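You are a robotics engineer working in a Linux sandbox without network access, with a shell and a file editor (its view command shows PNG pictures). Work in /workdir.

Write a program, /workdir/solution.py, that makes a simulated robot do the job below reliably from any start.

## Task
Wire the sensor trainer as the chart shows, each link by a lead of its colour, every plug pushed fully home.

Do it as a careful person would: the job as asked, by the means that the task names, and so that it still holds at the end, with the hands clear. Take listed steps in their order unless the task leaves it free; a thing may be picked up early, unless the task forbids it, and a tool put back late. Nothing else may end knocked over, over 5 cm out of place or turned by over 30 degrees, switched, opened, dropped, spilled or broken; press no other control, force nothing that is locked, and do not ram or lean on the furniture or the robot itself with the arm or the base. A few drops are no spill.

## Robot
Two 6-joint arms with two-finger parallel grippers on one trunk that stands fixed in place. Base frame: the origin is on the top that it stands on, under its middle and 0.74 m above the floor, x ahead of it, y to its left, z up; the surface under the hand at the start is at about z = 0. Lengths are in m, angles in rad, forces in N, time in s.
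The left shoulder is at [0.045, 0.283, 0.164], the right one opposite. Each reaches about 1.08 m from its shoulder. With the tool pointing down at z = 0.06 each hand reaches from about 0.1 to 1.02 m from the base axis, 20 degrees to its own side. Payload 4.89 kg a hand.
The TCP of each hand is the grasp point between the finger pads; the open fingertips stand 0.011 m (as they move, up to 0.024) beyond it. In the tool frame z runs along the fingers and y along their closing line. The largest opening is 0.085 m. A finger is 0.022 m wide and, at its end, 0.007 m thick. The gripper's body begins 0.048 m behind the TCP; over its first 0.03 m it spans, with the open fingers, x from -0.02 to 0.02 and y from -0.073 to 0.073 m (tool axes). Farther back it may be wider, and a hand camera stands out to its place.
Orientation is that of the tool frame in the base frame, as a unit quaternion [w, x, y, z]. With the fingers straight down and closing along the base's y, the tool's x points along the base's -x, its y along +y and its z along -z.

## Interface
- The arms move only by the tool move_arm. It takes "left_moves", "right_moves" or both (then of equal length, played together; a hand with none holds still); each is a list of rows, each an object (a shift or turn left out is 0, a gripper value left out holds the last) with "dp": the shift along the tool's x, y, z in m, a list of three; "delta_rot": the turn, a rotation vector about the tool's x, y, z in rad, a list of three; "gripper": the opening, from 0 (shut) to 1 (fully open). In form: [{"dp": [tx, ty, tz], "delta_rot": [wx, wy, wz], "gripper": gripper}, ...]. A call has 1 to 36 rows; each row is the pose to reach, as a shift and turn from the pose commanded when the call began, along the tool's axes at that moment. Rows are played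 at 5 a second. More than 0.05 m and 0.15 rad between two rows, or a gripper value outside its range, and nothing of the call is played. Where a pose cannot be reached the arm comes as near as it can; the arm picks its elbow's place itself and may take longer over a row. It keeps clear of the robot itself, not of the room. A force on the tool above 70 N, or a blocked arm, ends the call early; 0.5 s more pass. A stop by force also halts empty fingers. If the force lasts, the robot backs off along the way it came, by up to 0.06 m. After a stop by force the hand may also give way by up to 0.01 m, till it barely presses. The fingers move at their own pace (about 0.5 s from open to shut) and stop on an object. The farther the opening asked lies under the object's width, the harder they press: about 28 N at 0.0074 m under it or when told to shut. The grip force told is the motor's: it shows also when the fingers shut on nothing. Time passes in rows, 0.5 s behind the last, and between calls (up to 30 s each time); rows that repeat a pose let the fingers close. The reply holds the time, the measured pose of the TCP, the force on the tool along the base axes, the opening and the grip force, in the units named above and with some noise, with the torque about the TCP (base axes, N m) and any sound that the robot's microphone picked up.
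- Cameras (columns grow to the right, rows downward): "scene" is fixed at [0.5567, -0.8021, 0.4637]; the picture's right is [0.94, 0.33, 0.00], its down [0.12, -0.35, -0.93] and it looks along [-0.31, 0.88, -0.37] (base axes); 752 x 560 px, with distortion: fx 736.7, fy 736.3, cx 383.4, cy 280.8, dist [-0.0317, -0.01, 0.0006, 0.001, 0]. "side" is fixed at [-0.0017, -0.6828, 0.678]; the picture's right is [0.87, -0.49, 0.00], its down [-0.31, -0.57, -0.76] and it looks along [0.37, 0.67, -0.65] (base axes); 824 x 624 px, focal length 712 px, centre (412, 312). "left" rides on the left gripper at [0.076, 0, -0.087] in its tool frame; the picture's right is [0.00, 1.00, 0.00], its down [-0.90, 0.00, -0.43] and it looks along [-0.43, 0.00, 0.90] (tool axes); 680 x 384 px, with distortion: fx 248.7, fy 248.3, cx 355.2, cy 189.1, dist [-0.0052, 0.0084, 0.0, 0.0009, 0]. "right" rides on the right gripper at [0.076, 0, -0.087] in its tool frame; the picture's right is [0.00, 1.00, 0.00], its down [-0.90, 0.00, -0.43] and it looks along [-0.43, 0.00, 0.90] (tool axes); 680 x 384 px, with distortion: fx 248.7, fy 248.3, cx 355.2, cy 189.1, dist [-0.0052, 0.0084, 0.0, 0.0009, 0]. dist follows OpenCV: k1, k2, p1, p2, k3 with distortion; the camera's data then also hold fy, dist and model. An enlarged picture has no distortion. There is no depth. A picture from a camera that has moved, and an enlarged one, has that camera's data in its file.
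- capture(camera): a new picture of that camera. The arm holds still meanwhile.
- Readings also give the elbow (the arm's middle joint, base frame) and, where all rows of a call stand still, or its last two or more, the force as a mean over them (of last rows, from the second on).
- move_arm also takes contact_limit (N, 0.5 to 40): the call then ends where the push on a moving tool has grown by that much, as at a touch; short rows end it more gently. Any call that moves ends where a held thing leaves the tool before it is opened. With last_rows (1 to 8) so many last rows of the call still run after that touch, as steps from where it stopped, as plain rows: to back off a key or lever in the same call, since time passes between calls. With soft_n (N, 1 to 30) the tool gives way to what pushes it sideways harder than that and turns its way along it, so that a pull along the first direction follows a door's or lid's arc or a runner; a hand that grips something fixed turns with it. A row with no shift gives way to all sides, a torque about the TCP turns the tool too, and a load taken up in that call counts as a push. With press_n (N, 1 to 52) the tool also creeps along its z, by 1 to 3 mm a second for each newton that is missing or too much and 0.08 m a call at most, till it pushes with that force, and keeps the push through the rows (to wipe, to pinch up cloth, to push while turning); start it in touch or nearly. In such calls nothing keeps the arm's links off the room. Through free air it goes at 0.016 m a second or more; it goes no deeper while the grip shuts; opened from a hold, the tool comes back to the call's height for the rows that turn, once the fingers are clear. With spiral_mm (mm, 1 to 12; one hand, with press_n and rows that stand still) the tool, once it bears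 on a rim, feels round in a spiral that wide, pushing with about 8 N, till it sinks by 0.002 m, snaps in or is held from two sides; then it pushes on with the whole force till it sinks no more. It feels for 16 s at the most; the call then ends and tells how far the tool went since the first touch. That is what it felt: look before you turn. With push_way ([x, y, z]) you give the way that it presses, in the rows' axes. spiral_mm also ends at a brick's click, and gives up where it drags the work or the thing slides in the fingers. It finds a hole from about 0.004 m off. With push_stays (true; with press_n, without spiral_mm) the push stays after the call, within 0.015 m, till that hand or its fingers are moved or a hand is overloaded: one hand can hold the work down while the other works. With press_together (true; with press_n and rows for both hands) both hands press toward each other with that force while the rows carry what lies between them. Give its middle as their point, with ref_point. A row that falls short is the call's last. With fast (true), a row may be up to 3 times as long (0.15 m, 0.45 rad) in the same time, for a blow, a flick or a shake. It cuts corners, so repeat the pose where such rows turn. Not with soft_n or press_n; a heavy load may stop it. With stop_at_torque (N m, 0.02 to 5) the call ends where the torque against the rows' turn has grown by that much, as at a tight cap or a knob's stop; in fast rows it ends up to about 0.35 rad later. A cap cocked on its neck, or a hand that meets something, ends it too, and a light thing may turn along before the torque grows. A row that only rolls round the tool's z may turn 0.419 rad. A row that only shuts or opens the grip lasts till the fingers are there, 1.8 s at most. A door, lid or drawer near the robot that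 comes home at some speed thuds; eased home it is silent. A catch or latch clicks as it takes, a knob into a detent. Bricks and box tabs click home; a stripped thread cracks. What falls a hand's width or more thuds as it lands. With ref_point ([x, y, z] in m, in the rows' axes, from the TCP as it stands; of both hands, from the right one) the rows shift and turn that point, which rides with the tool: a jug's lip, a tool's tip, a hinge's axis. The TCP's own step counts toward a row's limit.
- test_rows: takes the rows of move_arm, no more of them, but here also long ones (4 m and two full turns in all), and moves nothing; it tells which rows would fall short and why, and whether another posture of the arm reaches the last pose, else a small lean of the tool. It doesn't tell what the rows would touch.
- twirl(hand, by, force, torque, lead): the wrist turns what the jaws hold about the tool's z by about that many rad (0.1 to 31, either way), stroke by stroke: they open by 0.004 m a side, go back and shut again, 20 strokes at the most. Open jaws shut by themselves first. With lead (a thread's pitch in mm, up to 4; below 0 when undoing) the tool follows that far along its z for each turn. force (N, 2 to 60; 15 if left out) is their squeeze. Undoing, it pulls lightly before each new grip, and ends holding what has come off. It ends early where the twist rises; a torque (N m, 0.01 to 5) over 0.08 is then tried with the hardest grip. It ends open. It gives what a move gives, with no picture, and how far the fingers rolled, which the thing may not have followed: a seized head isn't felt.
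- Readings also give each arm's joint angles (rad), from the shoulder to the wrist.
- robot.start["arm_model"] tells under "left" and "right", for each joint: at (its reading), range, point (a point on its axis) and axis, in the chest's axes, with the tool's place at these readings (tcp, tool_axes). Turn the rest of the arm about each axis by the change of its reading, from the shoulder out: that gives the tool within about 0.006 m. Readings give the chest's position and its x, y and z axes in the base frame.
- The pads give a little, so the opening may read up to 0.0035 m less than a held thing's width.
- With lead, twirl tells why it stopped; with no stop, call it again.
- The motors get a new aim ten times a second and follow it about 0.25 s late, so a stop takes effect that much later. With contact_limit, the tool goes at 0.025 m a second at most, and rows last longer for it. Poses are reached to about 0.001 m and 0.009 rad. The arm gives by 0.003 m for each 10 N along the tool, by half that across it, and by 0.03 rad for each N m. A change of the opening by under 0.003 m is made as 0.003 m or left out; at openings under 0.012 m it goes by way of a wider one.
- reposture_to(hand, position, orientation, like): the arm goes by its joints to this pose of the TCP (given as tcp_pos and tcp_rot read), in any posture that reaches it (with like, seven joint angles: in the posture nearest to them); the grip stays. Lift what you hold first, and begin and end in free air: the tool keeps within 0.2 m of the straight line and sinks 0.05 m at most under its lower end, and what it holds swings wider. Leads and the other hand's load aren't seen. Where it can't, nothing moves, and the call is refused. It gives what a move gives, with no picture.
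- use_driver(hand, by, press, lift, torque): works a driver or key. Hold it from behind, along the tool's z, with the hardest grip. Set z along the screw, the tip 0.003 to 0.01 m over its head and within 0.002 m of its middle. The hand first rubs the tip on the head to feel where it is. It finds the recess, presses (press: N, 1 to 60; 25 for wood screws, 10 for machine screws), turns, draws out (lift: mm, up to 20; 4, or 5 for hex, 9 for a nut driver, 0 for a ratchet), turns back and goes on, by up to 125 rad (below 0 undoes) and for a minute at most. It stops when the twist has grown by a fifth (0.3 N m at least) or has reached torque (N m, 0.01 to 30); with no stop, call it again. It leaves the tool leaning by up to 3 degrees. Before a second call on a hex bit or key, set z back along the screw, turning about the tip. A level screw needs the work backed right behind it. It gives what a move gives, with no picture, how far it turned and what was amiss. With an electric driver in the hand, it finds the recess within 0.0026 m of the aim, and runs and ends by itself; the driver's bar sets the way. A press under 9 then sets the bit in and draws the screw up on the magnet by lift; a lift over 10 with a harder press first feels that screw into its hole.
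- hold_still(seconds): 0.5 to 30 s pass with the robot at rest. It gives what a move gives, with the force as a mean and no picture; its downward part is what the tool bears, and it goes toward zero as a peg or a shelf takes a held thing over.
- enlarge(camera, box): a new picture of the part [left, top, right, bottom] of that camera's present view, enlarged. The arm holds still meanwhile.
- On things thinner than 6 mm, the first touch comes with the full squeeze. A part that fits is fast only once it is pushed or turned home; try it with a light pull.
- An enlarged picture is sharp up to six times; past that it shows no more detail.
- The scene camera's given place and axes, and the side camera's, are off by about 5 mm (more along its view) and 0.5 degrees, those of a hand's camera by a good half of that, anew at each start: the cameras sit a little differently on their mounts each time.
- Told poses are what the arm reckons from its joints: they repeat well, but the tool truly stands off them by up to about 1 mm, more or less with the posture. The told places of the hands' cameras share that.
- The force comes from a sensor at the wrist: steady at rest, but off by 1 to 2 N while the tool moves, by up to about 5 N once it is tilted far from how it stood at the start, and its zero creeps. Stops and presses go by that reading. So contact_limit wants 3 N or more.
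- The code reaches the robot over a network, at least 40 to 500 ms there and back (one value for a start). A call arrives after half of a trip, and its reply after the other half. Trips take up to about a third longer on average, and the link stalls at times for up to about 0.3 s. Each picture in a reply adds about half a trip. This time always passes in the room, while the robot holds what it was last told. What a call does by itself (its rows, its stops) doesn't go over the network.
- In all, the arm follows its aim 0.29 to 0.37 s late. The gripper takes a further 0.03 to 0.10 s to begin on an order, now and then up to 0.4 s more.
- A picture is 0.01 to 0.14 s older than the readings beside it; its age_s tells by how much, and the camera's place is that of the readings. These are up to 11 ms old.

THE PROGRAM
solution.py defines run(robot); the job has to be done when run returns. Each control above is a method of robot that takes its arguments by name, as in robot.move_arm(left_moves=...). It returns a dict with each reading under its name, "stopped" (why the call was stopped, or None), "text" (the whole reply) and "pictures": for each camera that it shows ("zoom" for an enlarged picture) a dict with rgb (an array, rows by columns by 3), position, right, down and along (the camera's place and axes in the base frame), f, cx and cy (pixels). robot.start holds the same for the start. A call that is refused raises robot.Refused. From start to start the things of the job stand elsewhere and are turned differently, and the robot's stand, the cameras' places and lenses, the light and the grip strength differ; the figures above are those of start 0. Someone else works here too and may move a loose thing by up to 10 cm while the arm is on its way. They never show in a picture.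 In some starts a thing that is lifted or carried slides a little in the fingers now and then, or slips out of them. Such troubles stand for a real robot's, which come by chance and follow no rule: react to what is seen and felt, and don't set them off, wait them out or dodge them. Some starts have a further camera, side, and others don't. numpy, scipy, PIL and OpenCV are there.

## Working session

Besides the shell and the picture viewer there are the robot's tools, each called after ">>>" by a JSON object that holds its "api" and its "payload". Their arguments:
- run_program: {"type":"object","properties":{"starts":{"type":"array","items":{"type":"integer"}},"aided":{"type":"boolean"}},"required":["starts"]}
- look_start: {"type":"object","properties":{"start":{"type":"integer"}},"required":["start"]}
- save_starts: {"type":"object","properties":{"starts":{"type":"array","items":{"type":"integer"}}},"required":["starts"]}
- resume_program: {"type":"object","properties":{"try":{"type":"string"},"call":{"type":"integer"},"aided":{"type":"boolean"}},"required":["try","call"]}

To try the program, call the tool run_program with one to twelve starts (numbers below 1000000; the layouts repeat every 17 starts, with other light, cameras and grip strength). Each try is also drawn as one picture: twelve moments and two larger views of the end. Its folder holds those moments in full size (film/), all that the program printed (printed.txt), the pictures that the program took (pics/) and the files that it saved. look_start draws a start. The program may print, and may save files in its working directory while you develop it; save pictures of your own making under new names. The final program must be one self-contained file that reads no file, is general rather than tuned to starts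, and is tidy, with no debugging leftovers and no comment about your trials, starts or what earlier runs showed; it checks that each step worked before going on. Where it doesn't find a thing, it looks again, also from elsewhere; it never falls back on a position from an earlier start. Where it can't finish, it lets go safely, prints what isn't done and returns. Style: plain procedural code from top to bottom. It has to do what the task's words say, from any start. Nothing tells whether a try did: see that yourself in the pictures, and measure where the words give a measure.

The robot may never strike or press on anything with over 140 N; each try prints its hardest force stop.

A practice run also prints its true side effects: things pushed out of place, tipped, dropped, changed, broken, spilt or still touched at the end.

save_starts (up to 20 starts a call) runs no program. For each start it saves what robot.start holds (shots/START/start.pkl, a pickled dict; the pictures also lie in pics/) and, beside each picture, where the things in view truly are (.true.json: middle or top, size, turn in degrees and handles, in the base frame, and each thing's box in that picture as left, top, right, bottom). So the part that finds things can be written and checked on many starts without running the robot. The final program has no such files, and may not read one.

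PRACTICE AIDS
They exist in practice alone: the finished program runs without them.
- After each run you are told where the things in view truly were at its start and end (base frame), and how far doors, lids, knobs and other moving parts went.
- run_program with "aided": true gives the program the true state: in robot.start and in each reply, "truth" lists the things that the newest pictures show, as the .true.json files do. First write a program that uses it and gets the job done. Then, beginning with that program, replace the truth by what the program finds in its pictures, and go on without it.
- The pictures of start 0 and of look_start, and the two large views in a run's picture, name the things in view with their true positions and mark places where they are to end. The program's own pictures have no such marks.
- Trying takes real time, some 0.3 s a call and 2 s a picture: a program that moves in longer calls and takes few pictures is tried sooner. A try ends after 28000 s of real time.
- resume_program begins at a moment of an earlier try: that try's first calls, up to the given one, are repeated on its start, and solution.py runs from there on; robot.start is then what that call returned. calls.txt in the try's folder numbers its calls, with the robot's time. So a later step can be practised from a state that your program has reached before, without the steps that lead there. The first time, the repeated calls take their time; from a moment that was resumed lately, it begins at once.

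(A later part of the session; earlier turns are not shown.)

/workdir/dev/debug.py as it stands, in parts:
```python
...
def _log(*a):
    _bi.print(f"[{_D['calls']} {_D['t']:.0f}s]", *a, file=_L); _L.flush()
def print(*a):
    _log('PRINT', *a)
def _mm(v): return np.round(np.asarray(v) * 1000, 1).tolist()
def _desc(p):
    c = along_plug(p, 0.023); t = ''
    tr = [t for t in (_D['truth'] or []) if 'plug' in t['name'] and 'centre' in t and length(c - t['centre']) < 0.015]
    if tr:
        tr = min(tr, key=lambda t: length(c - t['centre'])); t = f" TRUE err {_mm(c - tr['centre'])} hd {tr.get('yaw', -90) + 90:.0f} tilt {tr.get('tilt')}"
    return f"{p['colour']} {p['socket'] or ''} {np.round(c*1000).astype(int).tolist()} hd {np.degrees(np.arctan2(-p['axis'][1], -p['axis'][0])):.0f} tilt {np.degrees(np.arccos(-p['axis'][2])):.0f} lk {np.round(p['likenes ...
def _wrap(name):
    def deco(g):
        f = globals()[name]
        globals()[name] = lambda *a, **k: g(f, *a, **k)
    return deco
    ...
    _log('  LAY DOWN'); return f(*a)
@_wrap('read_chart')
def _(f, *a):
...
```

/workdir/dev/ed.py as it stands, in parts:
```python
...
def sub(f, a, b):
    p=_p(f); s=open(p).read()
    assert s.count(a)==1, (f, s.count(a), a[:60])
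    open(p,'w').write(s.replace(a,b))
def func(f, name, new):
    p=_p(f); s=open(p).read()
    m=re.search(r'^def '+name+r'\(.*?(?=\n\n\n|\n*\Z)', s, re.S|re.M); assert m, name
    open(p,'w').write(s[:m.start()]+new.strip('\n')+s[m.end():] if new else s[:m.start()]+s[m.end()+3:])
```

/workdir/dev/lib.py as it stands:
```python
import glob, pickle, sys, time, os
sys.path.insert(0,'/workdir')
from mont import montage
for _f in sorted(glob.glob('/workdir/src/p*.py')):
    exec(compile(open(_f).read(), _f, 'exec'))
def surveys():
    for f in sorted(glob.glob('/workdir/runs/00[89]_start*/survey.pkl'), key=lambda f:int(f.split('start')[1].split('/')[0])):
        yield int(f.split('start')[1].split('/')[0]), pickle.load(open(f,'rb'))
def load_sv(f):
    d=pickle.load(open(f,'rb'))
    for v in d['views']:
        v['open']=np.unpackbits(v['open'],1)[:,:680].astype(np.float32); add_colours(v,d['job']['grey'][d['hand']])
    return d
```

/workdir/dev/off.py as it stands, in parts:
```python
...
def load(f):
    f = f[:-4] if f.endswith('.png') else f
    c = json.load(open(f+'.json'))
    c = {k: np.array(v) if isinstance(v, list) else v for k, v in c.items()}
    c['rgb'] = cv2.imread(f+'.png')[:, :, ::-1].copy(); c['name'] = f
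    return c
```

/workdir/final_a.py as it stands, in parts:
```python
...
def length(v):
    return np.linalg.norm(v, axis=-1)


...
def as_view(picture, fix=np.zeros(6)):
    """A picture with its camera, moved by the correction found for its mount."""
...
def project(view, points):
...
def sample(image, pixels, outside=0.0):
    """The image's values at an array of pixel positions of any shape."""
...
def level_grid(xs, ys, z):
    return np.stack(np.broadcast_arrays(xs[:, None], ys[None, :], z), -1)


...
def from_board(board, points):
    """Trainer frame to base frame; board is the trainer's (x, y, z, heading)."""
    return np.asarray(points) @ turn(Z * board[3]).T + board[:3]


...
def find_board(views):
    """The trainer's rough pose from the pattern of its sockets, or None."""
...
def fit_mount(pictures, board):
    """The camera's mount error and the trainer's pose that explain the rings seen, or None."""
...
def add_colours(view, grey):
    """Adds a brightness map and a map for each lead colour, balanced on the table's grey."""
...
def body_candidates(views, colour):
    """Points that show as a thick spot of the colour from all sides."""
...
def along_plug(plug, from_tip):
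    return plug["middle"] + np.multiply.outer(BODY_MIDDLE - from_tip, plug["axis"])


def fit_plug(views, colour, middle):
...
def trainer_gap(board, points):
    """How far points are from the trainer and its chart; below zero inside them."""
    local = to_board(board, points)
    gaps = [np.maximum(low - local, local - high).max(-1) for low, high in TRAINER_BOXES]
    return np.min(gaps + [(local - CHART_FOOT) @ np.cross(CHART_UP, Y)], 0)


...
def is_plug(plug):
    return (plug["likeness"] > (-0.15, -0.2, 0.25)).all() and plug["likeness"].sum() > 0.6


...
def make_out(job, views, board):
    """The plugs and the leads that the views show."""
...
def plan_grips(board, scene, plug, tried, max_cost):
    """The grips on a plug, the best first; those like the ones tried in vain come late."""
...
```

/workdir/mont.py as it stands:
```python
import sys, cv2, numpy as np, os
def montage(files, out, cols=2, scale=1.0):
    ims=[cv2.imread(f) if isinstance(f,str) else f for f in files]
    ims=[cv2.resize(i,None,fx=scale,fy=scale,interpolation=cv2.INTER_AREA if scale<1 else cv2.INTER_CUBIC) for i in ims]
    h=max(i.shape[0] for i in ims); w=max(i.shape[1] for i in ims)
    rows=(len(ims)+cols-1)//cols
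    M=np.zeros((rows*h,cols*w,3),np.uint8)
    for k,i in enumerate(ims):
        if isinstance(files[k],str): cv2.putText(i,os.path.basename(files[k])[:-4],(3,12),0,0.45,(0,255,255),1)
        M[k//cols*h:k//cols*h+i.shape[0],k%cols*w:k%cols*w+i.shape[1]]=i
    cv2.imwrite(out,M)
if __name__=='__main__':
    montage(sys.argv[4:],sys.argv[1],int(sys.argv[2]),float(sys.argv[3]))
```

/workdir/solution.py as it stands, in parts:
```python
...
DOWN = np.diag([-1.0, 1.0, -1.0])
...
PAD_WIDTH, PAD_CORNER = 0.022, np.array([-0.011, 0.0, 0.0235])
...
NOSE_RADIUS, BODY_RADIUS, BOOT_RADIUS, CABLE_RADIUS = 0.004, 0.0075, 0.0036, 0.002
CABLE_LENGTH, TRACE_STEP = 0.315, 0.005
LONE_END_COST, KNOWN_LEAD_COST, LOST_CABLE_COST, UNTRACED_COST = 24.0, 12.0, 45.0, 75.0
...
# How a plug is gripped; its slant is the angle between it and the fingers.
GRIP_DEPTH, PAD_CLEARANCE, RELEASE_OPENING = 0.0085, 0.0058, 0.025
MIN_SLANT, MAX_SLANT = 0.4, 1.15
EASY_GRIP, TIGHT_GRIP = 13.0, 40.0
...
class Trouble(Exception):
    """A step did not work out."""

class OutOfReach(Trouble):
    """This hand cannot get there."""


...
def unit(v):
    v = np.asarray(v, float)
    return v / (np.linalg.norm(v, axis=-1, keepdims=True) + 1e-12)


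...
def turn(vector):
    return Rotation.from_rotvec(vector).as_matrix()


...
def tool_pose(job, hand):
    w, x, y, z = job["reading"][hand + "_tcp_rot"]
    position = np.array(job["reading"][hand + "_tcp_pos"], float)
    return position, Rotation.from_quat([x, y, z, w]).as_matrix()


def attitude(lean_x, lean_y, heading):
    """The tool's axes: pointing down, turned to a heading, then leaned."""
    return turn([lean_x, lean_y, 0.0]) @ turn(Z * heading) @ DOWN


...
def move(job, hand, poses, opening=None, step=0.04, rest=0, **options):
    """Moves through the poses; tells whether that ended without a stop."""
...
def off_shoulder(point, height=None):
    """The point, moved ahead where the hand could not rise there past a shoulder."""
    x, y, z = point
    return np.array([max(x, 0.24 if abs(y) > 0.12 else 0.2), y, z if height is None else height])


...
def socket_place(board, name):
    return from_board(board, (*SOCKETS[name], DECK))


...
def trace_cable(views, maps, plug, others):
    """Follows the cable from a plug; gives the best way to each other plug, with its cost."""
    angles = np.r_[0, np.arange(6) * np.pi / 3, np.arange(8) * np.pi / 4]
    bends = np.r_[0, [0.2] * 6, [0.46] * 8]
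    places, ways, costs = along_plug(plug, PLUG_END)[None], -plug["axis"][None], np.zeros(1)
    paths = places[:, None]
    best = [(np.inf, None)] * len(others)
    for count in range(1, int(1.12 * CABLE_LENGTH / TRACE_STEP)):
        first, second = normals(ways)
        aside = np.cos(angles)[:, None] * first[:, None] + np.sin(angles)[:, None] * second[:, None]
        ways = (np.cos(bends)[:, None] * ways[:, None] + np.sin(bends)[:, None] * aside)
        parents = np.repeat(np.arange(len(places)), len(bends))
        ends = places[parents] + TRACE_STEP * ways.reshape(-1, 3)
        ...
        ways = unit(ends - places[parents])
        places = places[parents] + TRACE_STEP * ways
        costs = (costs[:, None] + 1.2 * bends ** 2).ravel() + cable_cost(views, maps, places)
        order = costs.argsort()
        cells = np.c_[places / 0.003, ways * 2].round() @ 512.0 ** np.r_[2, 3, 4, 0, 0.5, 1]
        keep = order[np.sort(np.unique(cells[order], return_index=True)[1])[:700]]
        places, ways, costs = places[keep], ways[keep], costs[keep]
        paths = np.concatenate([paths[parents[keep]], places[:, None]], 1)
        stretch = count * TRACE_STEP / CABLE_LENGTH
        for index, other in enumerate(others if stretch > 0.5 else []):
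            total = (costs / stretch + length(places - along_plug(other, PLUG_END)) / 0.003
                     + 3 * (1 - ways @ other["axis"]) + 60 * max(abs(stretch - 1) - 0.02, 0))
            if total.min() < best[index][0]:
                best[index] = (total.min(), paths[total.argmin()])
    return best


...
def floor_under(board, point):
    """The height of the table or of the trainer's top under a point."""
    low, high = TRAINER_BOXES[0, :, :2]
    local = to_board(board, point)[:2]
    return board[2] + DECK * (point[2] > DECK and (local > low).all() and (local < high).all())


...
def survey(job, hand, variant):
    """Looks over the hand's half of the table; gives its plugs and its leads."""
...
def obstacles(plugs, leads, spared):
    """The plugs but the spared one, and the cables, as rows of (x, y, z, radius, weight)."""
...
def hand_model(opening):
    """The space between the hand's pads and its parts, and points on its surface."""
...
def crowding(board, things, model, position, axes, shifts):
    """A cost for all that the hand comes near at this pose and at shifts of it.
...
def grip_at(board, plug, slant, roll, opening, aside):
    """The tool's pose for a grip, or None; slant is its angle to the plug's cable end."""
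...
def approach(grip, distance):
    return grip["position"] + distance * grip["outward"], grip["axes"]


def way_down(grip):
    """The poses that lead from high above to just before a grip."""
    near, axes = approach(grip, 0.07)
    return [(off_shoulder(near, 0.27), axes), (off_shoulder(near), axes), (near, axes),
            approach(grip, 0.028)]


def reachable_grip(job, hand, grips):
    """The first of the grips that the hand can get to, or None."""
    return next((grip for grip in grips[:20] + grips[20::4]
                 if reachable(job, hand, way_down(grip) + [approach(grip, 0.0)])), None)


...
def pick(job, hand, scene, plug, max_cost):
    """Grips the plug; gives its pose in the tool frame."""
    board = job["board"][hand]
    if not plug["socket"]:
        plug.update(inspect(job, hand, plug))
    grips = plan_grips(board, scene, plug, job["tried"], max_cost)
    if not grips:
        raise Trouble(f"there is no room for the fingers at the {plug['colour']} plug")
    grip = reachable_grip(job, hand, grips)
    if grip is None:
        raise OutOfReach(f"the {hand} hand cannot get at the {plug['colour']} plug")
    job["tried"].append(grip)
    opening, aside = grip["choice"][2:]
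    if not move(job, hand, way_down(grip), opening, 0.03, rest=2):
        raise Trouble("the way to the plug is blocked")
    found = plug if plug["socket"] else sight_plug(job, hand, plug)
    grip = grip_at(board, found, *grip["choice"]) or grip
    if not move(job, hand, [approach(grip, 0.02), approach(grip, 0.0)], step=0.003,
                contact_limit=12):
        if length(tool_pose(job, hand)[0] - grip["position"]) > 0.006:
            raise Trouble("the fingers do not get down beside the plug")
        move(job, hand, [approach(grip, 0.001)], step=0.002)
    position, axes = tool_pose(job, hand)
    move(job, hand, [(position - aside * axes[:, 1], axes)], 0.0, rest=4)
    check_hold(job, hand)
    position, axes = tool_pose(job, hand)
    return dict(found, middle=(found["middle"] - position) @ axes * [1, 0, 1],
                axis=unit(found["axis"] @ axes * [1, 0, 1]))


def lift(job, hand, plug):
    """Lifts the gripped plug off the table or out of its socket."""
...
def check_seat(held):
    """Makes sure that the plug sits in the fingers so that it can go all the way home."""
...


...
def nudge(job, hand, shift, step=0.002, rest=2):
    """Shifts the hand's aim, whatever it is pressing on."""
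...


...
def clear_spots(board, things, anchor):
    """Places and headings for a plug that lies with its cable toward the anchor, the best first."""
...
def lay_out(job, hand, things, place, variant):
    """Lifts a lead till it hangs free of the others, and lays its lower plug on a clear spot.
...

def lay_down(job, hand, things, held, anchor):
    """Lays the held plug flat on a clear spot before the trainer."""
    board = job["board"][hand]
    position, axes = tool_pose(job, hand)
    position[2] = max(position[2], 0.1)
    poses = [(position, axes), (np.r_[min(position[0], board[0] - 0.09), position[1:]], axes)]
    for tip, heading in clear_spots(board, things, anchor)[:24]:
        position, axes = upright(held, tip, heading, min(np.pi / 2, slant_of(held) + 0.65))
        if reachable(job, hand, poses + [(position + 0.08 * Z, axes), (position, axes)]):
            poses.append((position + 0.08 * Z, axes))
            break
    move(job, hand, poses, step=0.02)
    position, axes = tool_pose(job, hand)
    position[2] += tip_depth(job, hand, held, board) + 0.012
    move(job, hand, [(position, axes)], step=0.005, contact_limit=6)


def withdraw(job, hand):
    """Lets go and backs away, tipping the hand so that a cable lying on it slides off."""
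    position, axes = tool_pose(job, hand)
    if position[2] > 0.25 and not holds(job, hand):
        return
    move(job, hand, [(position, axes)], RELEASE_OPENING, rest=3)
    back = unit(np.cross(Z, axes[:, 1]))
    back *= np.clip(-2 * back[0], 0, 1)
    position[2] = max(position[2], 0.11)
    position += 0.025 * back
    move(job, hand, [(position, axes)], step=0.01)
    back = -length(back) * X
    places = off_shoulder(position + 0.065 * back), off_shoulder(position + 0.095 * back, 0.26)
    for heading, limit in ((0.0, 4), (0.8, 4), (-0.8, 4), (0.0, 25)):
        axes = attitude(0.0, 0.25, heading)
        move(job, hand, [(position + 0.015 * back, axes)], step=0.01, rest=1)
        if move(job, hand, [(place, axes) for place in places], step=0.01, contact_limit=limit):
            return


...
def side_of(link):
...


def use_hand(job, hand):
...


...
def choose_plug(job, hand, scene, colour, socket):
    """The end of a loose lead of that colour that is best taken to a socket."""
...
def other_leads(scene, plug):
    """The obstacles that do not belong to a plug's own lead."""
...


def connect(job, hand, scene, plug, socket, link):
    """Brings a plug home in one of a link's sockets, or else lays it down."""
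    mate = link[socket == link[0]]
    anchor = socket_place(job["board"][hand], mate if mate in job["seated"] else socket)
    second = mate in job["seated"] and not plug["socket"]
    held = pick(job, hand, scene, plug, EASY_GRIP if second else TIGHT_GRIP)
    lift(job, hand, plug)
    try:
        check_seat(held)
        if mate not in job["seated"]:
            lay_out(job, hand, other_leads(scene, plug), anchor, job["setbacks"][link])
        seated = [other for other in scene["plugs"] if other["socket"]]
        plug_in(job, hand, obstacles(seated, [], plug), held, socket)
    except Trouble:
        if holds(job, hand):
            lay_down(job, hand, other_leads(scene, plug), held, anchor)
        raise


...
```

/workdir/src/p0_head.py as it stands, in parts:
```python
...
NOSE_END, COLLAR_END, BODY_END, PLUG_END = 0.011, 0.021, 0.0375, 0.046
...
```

View /tmp/a.png

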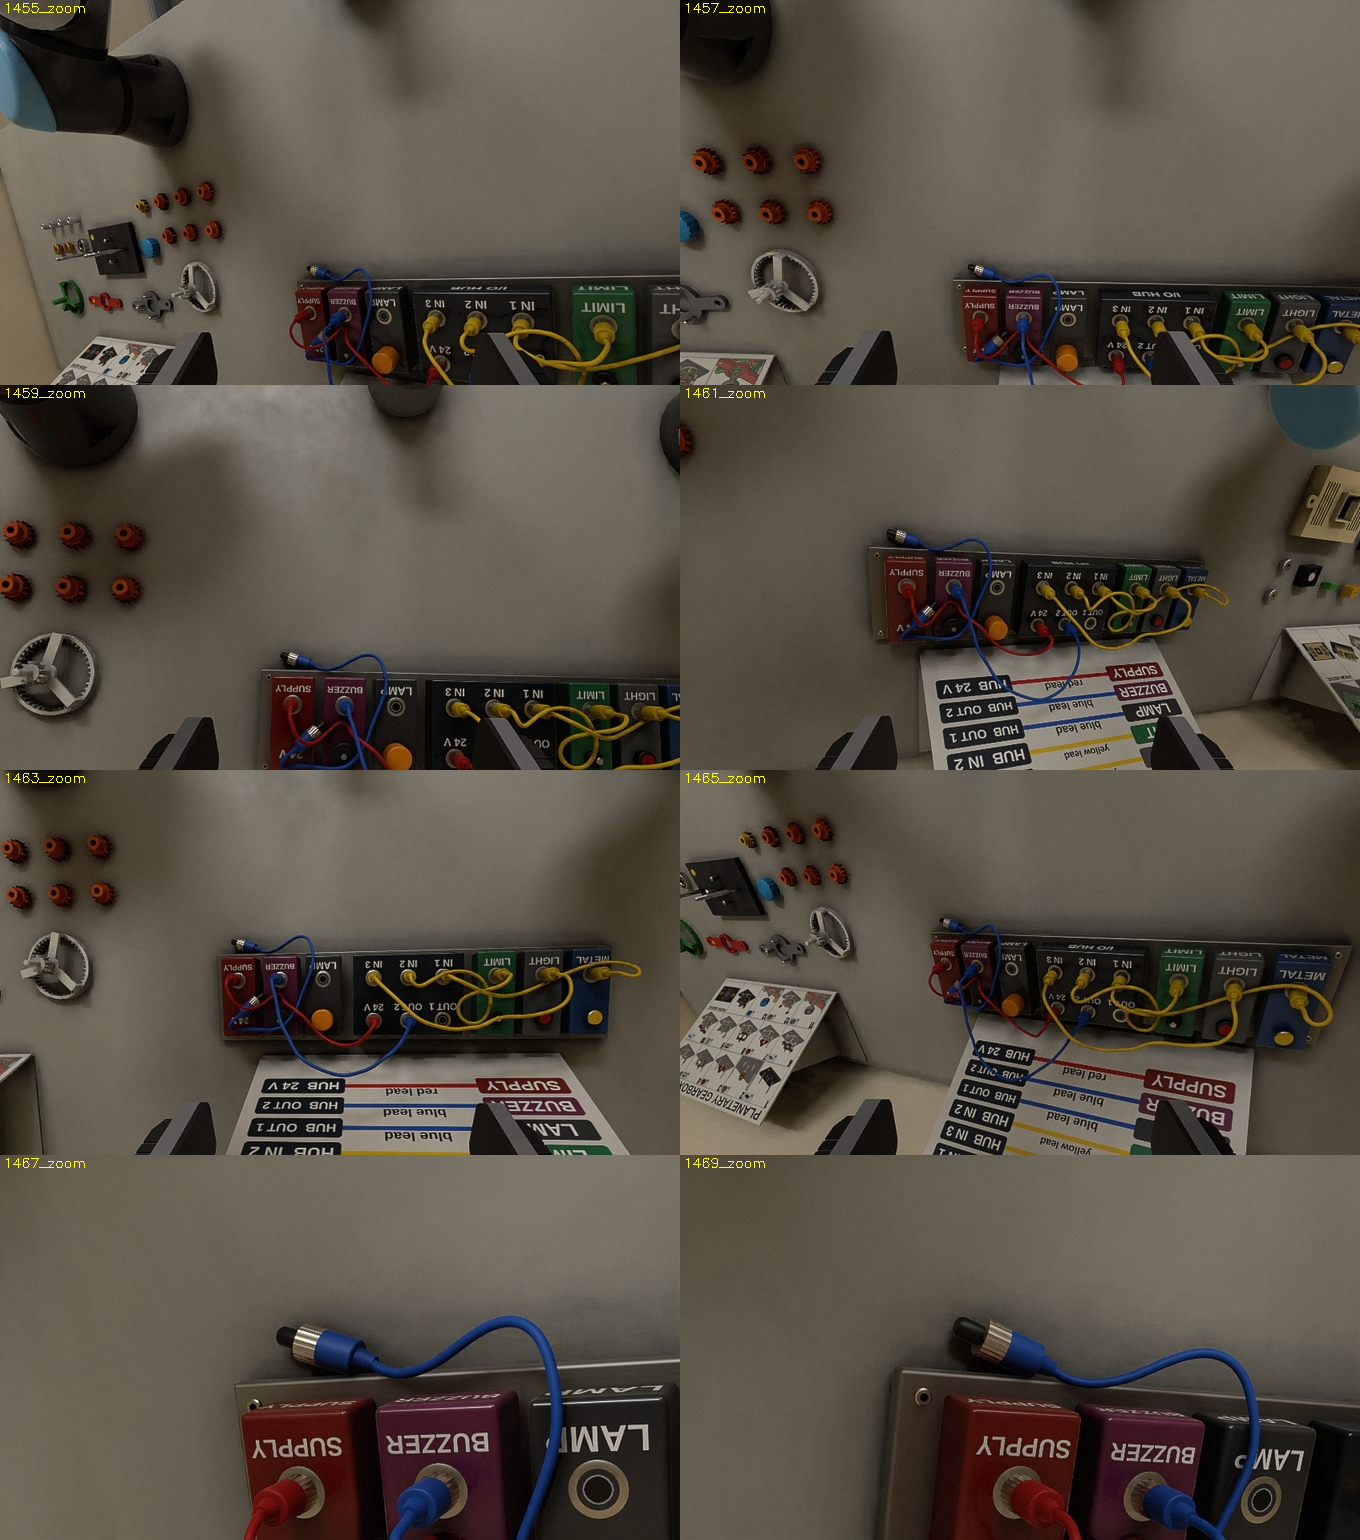

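```bash
cd /workdir && cp -r src src_034 && grep -h " real " runs/033_start*/log.txt | tr '\n' ' '; nproc; cat dev/ed.py; ls runs/034_start5006/pics | grep png | sort -n | head -22 | tr '\n' ' '; cat runs/034_start5006/pics/*006_left.json 2>/dev/null | head -3
cat > dev/r5006.py <<'P'
exec(open('/workdir/dev/lib.py').read())
import json
R='/workdir/runs/034_start5006/pics/'
def pic(f):
    d=json.load(open(f[:-4]+'.json')); d['rgb']=cv2.imread(f)[...,::-1].copy(); return d
num=lambda f:int(os.path.basename(f).split('_')[0])
rs=sorted(glob.glob(R+'*_right.png'),key=num); print([num(f) for f in rs])
ps=[pic(f) for f in rs[-7:]]
board=find_board([as_view(ps[0])]); fix,board=fit_mount(ps[1:],board); print(fix,board)
table = level_grid(np.arange(-0.16, -0.06, 0.005), np.arange(-0.25, 0.25, 0.005), 0.0)
grey=np.median(sample(ps[1]["rgb"], project(as_view(ps[1]), from_board(board, table))),(0,1))
d=load_sv('/workdir/runs/033_start52/sv05.pkl'); job=d['job']
z=sorted(glob.glob(R+'*_zoom.png'),key=num)[-8:-2]
views=[dict(add_colours(as_view(pic(f),fix),grey),open=d['views'][4]['open']) for f in z]
job['links']=[('SUPPLY','24 V','red'),('BUZZER','OUT 2','blue'),('LAMP','OUT 1','blue'),('METAL','IN 1','yellow'),('LIMIT','IN 2','yellow'),('LIGHT','IN 3','yellow')]
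job['made']=[l for l in job['links'] if l[0]!='LAMP']; job['seated']={s:l[2] for l in job['made'] for s in l[:2]}
job['board']={'right':board,'left':board}
sc=make_out(job,views,board)
for p in sc['plugs']: print(p['colour'],p['socket'],p['middle'].round(3),p['axis'].round(2),p['likeness'].round(2))
for l in sc['leads']: print(l['colour'],set(l['sockets']),round(l['cost'],1))
for p in sc['plugs']:
    if not p['socket']:
        g=plan_grips(board,sc,p,[],1000); print(p['middle'].round(3),[(x['choice'],round(x['cost'],1)) for x in g[:3]])
P
python3 dev/r5006.py
```

```text
[583 1504s] real 3983 [567 1330s] real 3686 [545 1364s] real 3389 [554 1239s] real 3690 [543 1275s] real 3295 [578 1262s] real 3240 [777 1808s] real 4884 [607 1363s] real 3504 [769 2153s] real 4830 [628 1660s] real 3813 [687 1445s] real 3839 [1115 2277s] real 5854 2
import re
def _p(f):
    if not f.endswith('.py'): f+='.py'
    return '/workdir/'+(f if '/' in f else 'src/'+f)
def sub(f, a, b):
    p=_p(f); s=open(p).read()
    assert s.count(a)==1, (f, s.count(a), a[:60])
    open(p,'w').write(s.replace(a,b))
def func(f, name, new):
    p=_p(f); s=open(p).read()
    m=re.search(r'^def '+name+r'\(.*?(?=\n\n\n|\n*\Z)', s, re.S|re.M); assert m, name
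    open(p,'w').write(s[:m.start()]+new.strip('\n')+s[m.end():] if new else s[:m.start()]+s[m.end()+3:])
000_left.png 000_right.png 000_scene.png 000_side.png 001_left.png 002_right.png 006_left.png 008_left.png 011_left.png 013_left.png 015_left.png 018_left.png 021_left.png 025_right.png 028_right.png 030_right.png 033_right.png 035_right.png 037_right.png 040_right.png 043_zoom.png 045_zoom.png {"position": [0.3993, -0.0008, 0.4196], "right": [0.0018, 1.0, 0.004], "down": [1.0, -0.0018, -0.0006], "along": [-0.0006, 0.004, -1.0], "f": 248.7, "cx": 355.2, "cy": 189.1, "fy": 248.3, "dist": [-0.0052, 0.0084, 0.0, 0.0009, 0], "model": "radial", "age_s": 0.094}[0, 2, 25, 28, 30, 33, 35, 37, 40]
[-0.00150472 -0.0015478  -0.00176124  0.00073033 -0.00620926  0.00049475] [ 4.28502867e-01  9.40688442e-02  2.68351460e-04 -5.18577371e-03]
red SUPPLY [ 0.427 -0.134  0.06 ] [-0. -0. -1.] [-1.   -0.18  0.85]
red 24 V [0.484 0.049 0.06 ] [-0. -0. -1.] [-0.3  -0.01  0.6 ]
blue BUZZER [ 0.428 -0.076  0.06 ] [-0. -0. -1.] [-0.56  0.06  0.59]
blue OUT 2 [0.485 0.094 0.06 ] [-0. -0. -1.] [-0.17  0.07  0.74]
blue None [ 0.376 -0.125  0.01 ] [-0.28 -0.95 -0.12] [0.39 0.17 0.64]
yellow METAL [0.43  0.322 0.06 ] [-0. -0. -1.] [-0.55 -0.52  0.86]
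yellow IN 1 [0.429 0.139 0.06 ] [-0. -0. -1.] [-0.61 -0.35  0.9 ]
yellow LIMIT [0.429 0.206 0.06 ] [-0. -0. -1.] [-0.47 -0.39  0.88]
yellow IN 2 [0.429 0.094 0.06 ] [-0. -0. -1.] [-0.72 -0.38  0.91]
yellow LIGHT [0.429 0.264 0.06 ] [-0. -0. -1.] [-0.48 -0.3   0.91]
yellow IN 3 [0.428 0.049 0.06 ] [-0. -0. -1.] [-0.64 -0.39  0.91]
red {'24 V', 'SUPPLY'} 11.8
blue {'OUT 2', 'BUZZER'} 7.9
yellow {'IN 3', 'LIGHT'} 6.4
yellow {'IN 2', 'LIMIT'} 25.8
yellow {'IN 1', 'METAL'} 9.7
[ 0.376 -0.125  0.01 ] [((1.9, 0.17, 0.021, 0.0), np.float64(29.9)), ((1.3, 0.17, 0.023, 0.002), np.float64(42.2)), ((1.57, 0.17, 0.021, 0.0), np.float64(45.7))]
```

```bash
cd /workdir && cat > dev/r5006b.py <<'P'
src=open('/workdir/dev/r5006.py').read().split("sc=make_out")[0]; exec(src)
zz=sorted(glob.glob(R+'*_zoom.png'),key=num)
wide=[f for f in zz if abs(json.load(open(f[:-4]+'.json'))['f']-373)<25]
print(len(wide))
for k in (len(wide)//6-1,len(wide)//6-2,len(wide)//6-3,30,24,23,22):
    views=[dict(add_colours(as_view(pic(f),fix),grey),open=d['views'][4]['open']) for f in wide[6*k:6*k+6]]
    print('survey',k+1,num(wide[6*k]))
    for s in body_candidates(views,'blue'):
        if length(s-[0.459,-0.114,0.051])<0.03:
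            p=fit_plug(views,'blue',s); print('  ',s.round(3),round(trainer_gap(board,s),4),p['middle'].round(3),p['axis'].round(2),p['likeness'].round(2),is_plug(p),round(trainer_gap(board, along_plug(p, NOSE_END + 0.003)),4))
P
python3 dev/r5006b.py
```

```text
[0, 2, 25, 28, 30, 33, 35, 37, 40]
[-0.00150472 -0.0015478  -0.00176124  0.00073033 -0.00620926  0.00049475] [ 4.28502867e-01  9.40688442e-02  2.68351460e-04 -5.18577371e-03]
360
survey 60 1455
survey 59 1439
survey 58 1422
   [ 0.468 -0.123  0.054] 0.0119 [ 0.469 -0.122  0.049] [ 0.63 -0.05 -0.77] [0.21 0.04 0.12] False -0.0046
survey 31 895
survey 25 723
   [ 0.469 -0.123  0.05 ] 0.0079 [ 0.465 -0.119  0.049] [-0.85  0.53  0.05] [ 0.42  0.16 -0.01] False 0.0073
survey 24 706
   [ 0.47  -0.121  0.052] 0.0099 [ 0.466 -0.12   0.05 ] [-0.83  0.54 -0.14] [0.47 0.19 0.06] False 0.0054
survey 23 690
   [ 0.469 -0.123  0.05 ] 0.0079 [ 0.465 -0.119  0.049] [-0.84  0.54 -0.01] [ 0.48  0.17 -0.01] False 0.0067
```

```bash
cd /workdir && cat > dev/r5006c.py <<'P'
src=open('/workdir/dev/r5006.py').read().split("sc=make_out")[0]; exec(src)
zz=sorted(glob.glob(R+'*_zoom.png'),key=num)
wide=[f for f in zz if abs(json.load(open(f[:-4]+'.json'))['f']-373)<25]
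rows=[]
for k in (23,):
    views=[dict(add_colours(as_view(pic(f),fix),grey),open=d['views'][4]['open']) for f in wide[6*k:6*k+6]]
    a=[];b=[]
    for v in views:
        q=tuple(project(v,np.array([0.459,-0.114,0.051])).tolist())
        a.append(cv2.resize((255*(cv2.getRectSubPix(v['rgb'][...,::-1].copy(),(70,70),q)/255.)**0.6).astype(np.uint8),None,fx=3,fy=3,interpolation=0))
        m=cv2.getRectSubPix(v['blue'].astype(np.float32),(70,70),q);o=cv2.getRectSubPix(v['open'],(70,70),q)
        b.append(cv2.resize((255*np.dstack([m,m,m*o])).astype(np.uint8),None,fx=3,fy=3,interpolation=0))
    rows+=[np.hstack(a),np.hstack(b)]
cv2.imwrite('/tmp/a.png',np.vstack(rows)); print(grey)
P
python3 dev/r5006c.py
```

```text
[0, 2, 25, 28, 30, 33, 35, 37, 40]
[-0.00150472 -0.0015478  -0.00176124  0.00073033 -0.00620926  0.00049475] [ 4.28502867e-01  9.40688442e-02  2.68351460e-04 -5.18577371e-03]
[119. 112. 100.]
```

View /tmp/a.png

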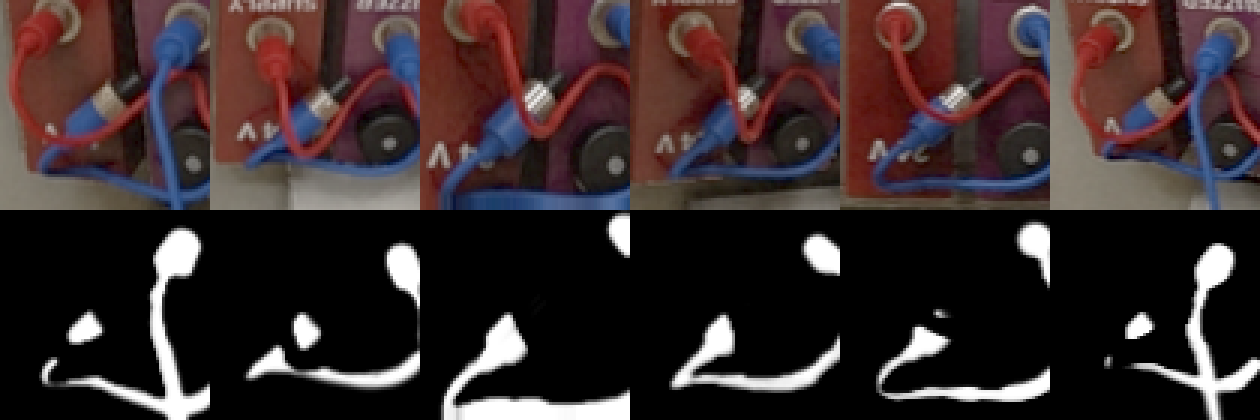

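```bash
cd /workdir && cmp solution.py final_a.py && diff -r src src_034 && echo unchanged && grep -n "^def " src/p4_leads.py src/p5_survey.py src/p6_grip.py src/p7_insert.py src/p9_main.py | cut -d'(' -f1 | tr '\n' ' '; cat build.sh; cat dev/ov.sh
```

```text
unchanged
src/p4_leads.py:3:def add_colours src/p4_leads.py:15:def open_part src/p4_leads.py:34:def pixel_rays src/p4_leads.py:42:def body_candidates src/p4_leads.py:66:def plug_cover src/p4_leads.py:92:def plug_evidence src/p4_leads.py:111:def plug_score src/p4_leads.py:117:def climb src/p4_leads.py:135:def make_plug src/p4_leads.py:146:def along_plug src/p4_leads.py:150:def fit_plug src/p4_leads.py:161:def cable_maps src/p4_leads.py:172:def cable_cost src/p4_leads.py:179:def trace_cable src/p5_survey.py:1:def look_at src/p5_survey.py:6:def look_from src/p5_survey.py:11:def trainer_gap src/p5_survey.py:18:def floor_under src/p5_survey.py:25:def settle src/p5_survey.py:34:def is_plug src/p5_survey.py:38:def merit src/p5_survey.py:42:def seated_plugs src/p5_survey.py:56:def find_plugs src/p5_survey.py:69:def best_pairs src/p5_survey.py:80:def pair_up src/p5_survey.py:100:def make_out src/p5_survey.py:112:def survey src/p5_survey.py:126:def inspect src/p5_survey.py:142:def colour_rise src/p5_survey.py:153:def plug_heights src/p6_grip.py:3:def obstacles src/p6_grip.py:20:def part_gaps src/p6_grip.py:30:def hand_model src/p6_grip.py:41:def crowding src/p6_grip.py:60:def grip_at src/p6_grip.py:82:def plan_grips src/p6_grip.py:103:def approach src/p6_grip.py:107:def way_down src/p6_grip.py:114:def reachable_grip src/p6_grip.py:120:def sight_plug src/p6_grip.py:133:def pick src/p6_grip.py:163:def lift src/p6_grip.py:173:def holds src/p6_grip.py:178:def check_hold src/p6_grip.py:183:def carry src/p7_insert.py:3:def in_base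 src/p7_insert.py:7:def slant_of src/p7_insert.py:11:def upright src/p7_insert.py:17:def slid src/p7_insert.py:25:def held_outline src/p7_insert.py:44:def edge_maps src/p7_insert.py:55:def fit_held src/p7_insert.py:69:def measure_held src/p7_insert.py:76:def check_seat src/p7_insert.py:85:def near_socket src/p7_insert.py:91:def choose_heading src/p7_insert.py:107:def nudge src/p7_insert.py:113:def tip_depth src/p7_insert.py:117:def upward_force src/p7_insert.py:121:def enter_socket src/p7_insert.py:136:def push_home src/p7_insert.py:151:def plug_in src/p7_insert.py:174:def clear_spots src/p7_insert.py:189:def lay_out src/p7_insert.py:206:def lay_down src/p7_insert.py:223:def withdraw src/p9_main.py:3:def side_of src/p9_main.py:7:def use_hand src/p9_main.py:13:def set_up src/p9_main.py:30:def take_stock src/p9_main.py:41:def next_link src/p9_main.py:47:def lead_of src/p9_main.py:53:def choose_plug src/p9_main.py:73:def other_leads src/p9_main.py:80:def connect src/p9_main.py:99:def press_again src/p9_main.py:107:def advance src/p9_main.py:136:def wire src/p9_main.py:163:def run #!/bin/bash
cd /workdir; cat $(ls src/p*.py | LC_ALL=C sort) > solution.py
[ "$1" = final ] || cat dev/debug.py >> solution.py
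python3 -m py_compile solution.py; rm -rf __pycache__; wc -l solution.py
for r in runs/$1*; do echo "== $r $(grep -c 'lead: done' $r/log.txt) done, heights $(grep HEIGHTS $r/log.txt | tail -1 | grep -oE ': -?[0-9.]+' | cut -c3- | sort -g | sed -n '1p;$p' | xargs)"; grep -E "PRINT|REPLUG|NOT HOME|Error|>>" $r/log.txt | grep -v -E ">> heard: snap|lead: done|heard: pop" | sed -e 's/, approached as far as the arm can: row [0-9]*//' -e 's/the force on the tool changed by as much as was asked/LIMIT/' | cut -c1-130 | head -${2:-14}; done
```

```bash
cd /workdir && cat > /tmp/e.py <<'P'
import sys; sys.path.insert(0,'/workdir/dev')
from ed import *
sub('p0_head','''class OutOfReach(Trouble):''','''class NoRoom(Trouble):
    """The fingers do not fit in there."""


class OutOfReach(Trouble):''')
sub('p0_head','CABLE_LENGTH, TRACE_STEP = 0.315, 0.005','CABLE_LENGTH, TRACE_STEP, TAIL_STEPS = 0.315, 0.005, 24')
sub('p0_head','GRIP_DEPTH, PAD_CLEARANCE, RELEASE_OPENING = 0.0085, 0.0058, 0.025','GRIP_DEPTH, PAD_CLEARANCE, RELEASE_OPENING, CABLE_OPENING = 0.0085, 0.0058, 0.025, 0.018')
sub('p4_leads','''    """Follows the cable from a plug; gives the best way to each other plug, with its cost."""''',
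'''    """Follows the cable from a plug; gives the best way to each other plug, with its cost.

    The cable's first stretch is noted as the plug's tail.
    """''')
sub('p4_leads','''        stretch = count * TRACE_STEP / CABLE_LENGTH
''','''        if count == TAIL_STEPS:
            plug["tail"] = paths[costs.argmin()]
        stretch = count * TRACE_STEP / CABLE_LENGTH
''')
func('p6_grip','plan_grips','''
def hindrance(board, things, model, grip, tried):
    """A cost for what is in a grip's way, and for its likeness to grips tried in vain."""
    shifts = np.outer([0.0, 0.008, 0.02, 0.04, 0.07], grip["outward"])
    return crowding(board, things, model, grip["position"], grip["axes"], shifts) + sum(
        6 * np.exp(-8 * ((old["axes"] - grip["axes"]) ** 2).sum())
        for old in tried if length(old["position"] - grip["position"]) < 0.015)


def best_first(grips, max_cost):
    return sorted((grip for grip in grips if grip["cost"] < max_cost),
                  key=lambda grip: grip["cost"])


def plan_grips(board, scene, plug, tried, max_cost):
    """The grips on a plug, the best first."""
    things = obstacles(scene["plugs"], scene["leads"], plug)
    rolls = [0.0, 0.17, -0.17, 0.35, -0.35, 0.6, -0.6, 1.0, -1.0, 1.5, -1.5]
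    grips = []
    for opening, aside in ((0.027, 0.0), (0.021, 0.0), (0.023, 0.002), (0.023, -0.002)):
        model = hand_model(opening)
        for slant, roll in itertools.product((0.6, 0.8, 0.9, 1.0, 1.3, 1.57, 1.9), rolls):
            grip = grip_at(board, plug, slant, roll, opening, aside)
            if grip is not None:
                grip["cost"] += hindrance(board, things, model, grip, tried)
                grips.append(grip)
    return best_first(grips, max_cost)


def plan_cable_grips(board, things, plug, tried):
    """The grips from above on the cable behind a plug, the best first."""
    things, model = np.r_[things, obstacles([plug], [], None)], hand_model(CABLE_OPENING)
    tail, grips = plug["tail"], []
    for index in range(3, TAIL_STEPS - 3):
        point, way = tail[index], unit(tail[index + 2] - tail[index - 2])
        tips = max(point[2] - GRIP_DEPTH, floor_under(board, point) + 5e-4)
        bearing = np.arctan2(way[1], way[0])
        flip = np.pi * np.round(bearing / np.pi)
        grip = {"position": np.r_[point[:2], tips + PAD_CORNER[2]], "outward": Z,
                "axes": attitude(0.0, 0.0, bearing - flip), "flip": flip}
        grip["cost"] = hindrance(board, things, model, grip, tried) + 0.3 * index + 9 * way[2] ** 2
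        grips.append(grip)
    return best_first(grips, TIGHT_GRIP)
''')
sub('p6_grip','raise Trouble(f"there is no room','raise NoRoom(f"there is no room')
sub('p7_insert','''def withdraw(job, hand):''','''def draw_out(job, hand, things, plug, anchor):
    """Takes a plug that the fingers cannot get at to a clear spot by its cable."""
    board = job["board"][hand]
    grip = reachable_grip(job, hand, plan_cable_grips(board, things, plug, job["tried"]))
    if grip is None:
        raise OutOfReach(f"the {hand} hand gets at neither the {plug['colour']} plug nor its cable")
    job["tried"].append(grip)
    if not move(job, hand, way_down(grip), CABLE_OPENING, 0.03):
        raise Trouble("the way to the cable is blocked")
    if not move(job, hand, [approach(grip, 0.0)], step=0.003, contact_limit=8):
        nudge(job, hand, 0.001 * Z)
    move(job, hand, [tool_pose(job, hand)], 0.0, rest=4)
    tip, heading = clear_spots(board, things, anchor)[0]
    axes = attitude(0.0, 0.0, np.clip(heading - grip["flip"], -2.0, 2.0))
    poses = [(off_shoulder(grip["position"], 0.22), grip["axes"]), (off_shoulder(tip, 0.22), axes)]
    if not move(job, hand, poses, step=0.015, contact_limit=10):
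        move(job, hand, [approach(grip, 0.03)], step=0.015, contact_limit=20)
        raise Trouble("the cable is caught")
    move(job, hand, [(off_shoulder(tip + 0.08 * turn(Z * heading) @ X, 0.05), axes)], step=0.01)


def withdraw(job, hand):''')
sub('p9_main','''    held = pick(job, hand, scene, plug, EASY_GRIP if second else TIGHT_GRIP)
    lift(job, hand, plug)
    try:
        check_seat(held)
        if mate not in job["seated"]:
            lay_out(job, hand, other_leads(scene, plug), anchor, job["setbacks"][link])
''','''    things = other_leads(scene, plug)
    try:
        held = pick(job, hand, scene, plug, EASY_GRIP if second else TIGHT_GRIP)
    except (NoRoom, OutOfReach):
        if not plug["socket"] and job["setbacks"][link] % 3 == 2:
            draw_out(job, hand, things, plug, anchor)
            job["streak"] = 0
        raise
    lift(job, hand, plug)
    try:
        check_seat(held)
        if mate not in job["seated"]:
            lay_out(job, hand, things, anchor, job["setbacks"][link])
''')
sub('p9_main','lay_down(job, hand, other_leads(scene, plug), held, anchor)','lay_down(job, hand, things, held, anchor)')
sub('dev/debug','''@_wrap('read_chart')''','''@_wrap('plan_cable_grips')
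def _(f, *a):
    r = f(*a); _log('  CABLE GRIPS', [(_mm(g['position']), round(g['flip']), round(float(g['cost']), 1)) for g in r[:2]]); return r
@_wrap('draw_out')
def _(f, *a):
    _log('PRINT DRAW OUT', _desc(a[3])); _D['draw'] = True
    try: return f(*a)
    finally: _D['draw'] = False
@_wrap('play')
def _(f, job, hand, *a, **k):
    r = f(job, hand, *a, **k)
    if _D.get('draw'): _log('     draw', _mm(r[hand + '_tcp_pos']), r[hand + '_gripper_width'], r[hand + '_gripper_force'], r[hand + '_wrist_force'])
    return r
@_wrap('read_chart')''')
P
python3 /tmp/e.py && cat >> dev/r5006.py <<'P'
        print([(x['position'].round(3),x['flip'],round(x['cost'],1)) for x in plan_cable_grips(board,other_leads(sc,p),p,[])[:4]]); print(p['tail'].round(3)[::2])
P
python3 dev/r5006.py | tail -15
cat > dev/x_draw.py <<'P'

def wire(job):
    rng = np.random.default_rng(int(abs(job['board']['left'][0]) * 1e7))
    link = job['links'][rng.integers(6)]; hand = 'left' if side_of(link) > 0 else 'right'
    use_hand(job, hand); scene = survey(job, hand, 0); board = job['board'][hand]
    plug = choose_plug(job, hand, scene, link[2], link[0]); held = pick(job, hand, scene, plug, TIGHT_GRIP); lift(job, hand, plug)
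    anchor = socket_place(board, link[0]); spot = anchor + [rng.choice([-0.05, -0.05, 0.0, 0.04, 0.085]), 0, 0.06]
    axes = attitude(0.0, 0.0, rng.choice([-1.5, 1.5])); _log('PRINT DROP', link, _mm(spot - anchor))
    move(job, hand, [(off_shoulder(tool_pose(job, hand)[0], 0.2), DOWN), (off_shoulder(spot, 0.2), axes), (spot, axes)], step=0.02, contact_limit=15)
    move(job, hand, [tool_pose(job, hand)], 0.03, rest=3); move(job, hand, [(off_shoulder(spot, 0.3), axes)])
    for k in range(3):
        scene = survey(job, hand, 0)
        if k == 2: break
        plug = min((p for p in scene['plugs'] if p['colour'] == link[2]), key=lambda p: length(p['middle'] - spot))
        plan_grips(board, scene, plug, [], 1000)
        try: draw_out(job, hand, other_leads(scene, plug), plug, anchor)
        except Trouble as t: print(t)
        withdraw(job, hand)
P
./build.sh && cat dev/x_draw.py >> solution.py && python3 -m py_compile solution.py && rm -rf __pycache__
```

```text
[ 0.376 -0.125  0.01 ] [((1.9, 0.17, 0.021, 0.0), np.float64(29.9)), ((1.3, 0.17, 0.023, 0.002), np.float64(42.2)), ((1.57, 0.17, 0.021, 0.0), np.float64(45.7))]
[(array([ 0.371, -0.06 ,  0.043]), np.float64(3.141592653589793), np.float64(4.2)), (array([ 0.369, -0.056,  0.045]), np.float64(3.141592653589793), np.float64(4.8)), (array([ 0.368, -0.052,  0.047]), np.float64(3.141592653589793), np.float64(5.3)), (array([ 0.368, -0.047,  0.049]), np.float64(0.0), np.float64(5.6))]
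[[ 0.381 -0.109  0.012]
 [ 0.384 -0.1    0.015]
 [ 0.384 -0.091  0.02 ]
 [ 0.381 -0.082  0.022]
 [ 0.378 -0.073  0.024]
 [ 0.373 -0.065  0.027]
 [ 0.369 -0.056  0.03 ]
 [ 0.368 -0.047  0.034]
 [ 0.372 -0.039  0.037]
 [ 0.38  -0.034  0.04 ]
 [ 0.389 -0.032  0.044]
 [ 0.398 -0.03   0.047]
 [ 0.408 -0.031  0.05 ]]
1700 solution.py
```

```bash
cd /workdir && grep -c "def draw_out" solution.py && tail -5 solution.py && ls runs | tail -2 && wc -l final_a.py solution.py
```

```text
1
        plug = min((p for p in scene['plugs'] if p['colour'] == link[2]), key=lambda p: length(p['middle'] - spot))
        plan_grips(board, scene, plug, [], 1000)
        try: draw_out(job, hand, other_leads(scene, plug), plug, anchor)
        except Trouble as t: print(t)
        withdraw(job, hand)
034_start5014
034_start5016
  1491 final_a.py
  1718 solution.py
  3209 total
```

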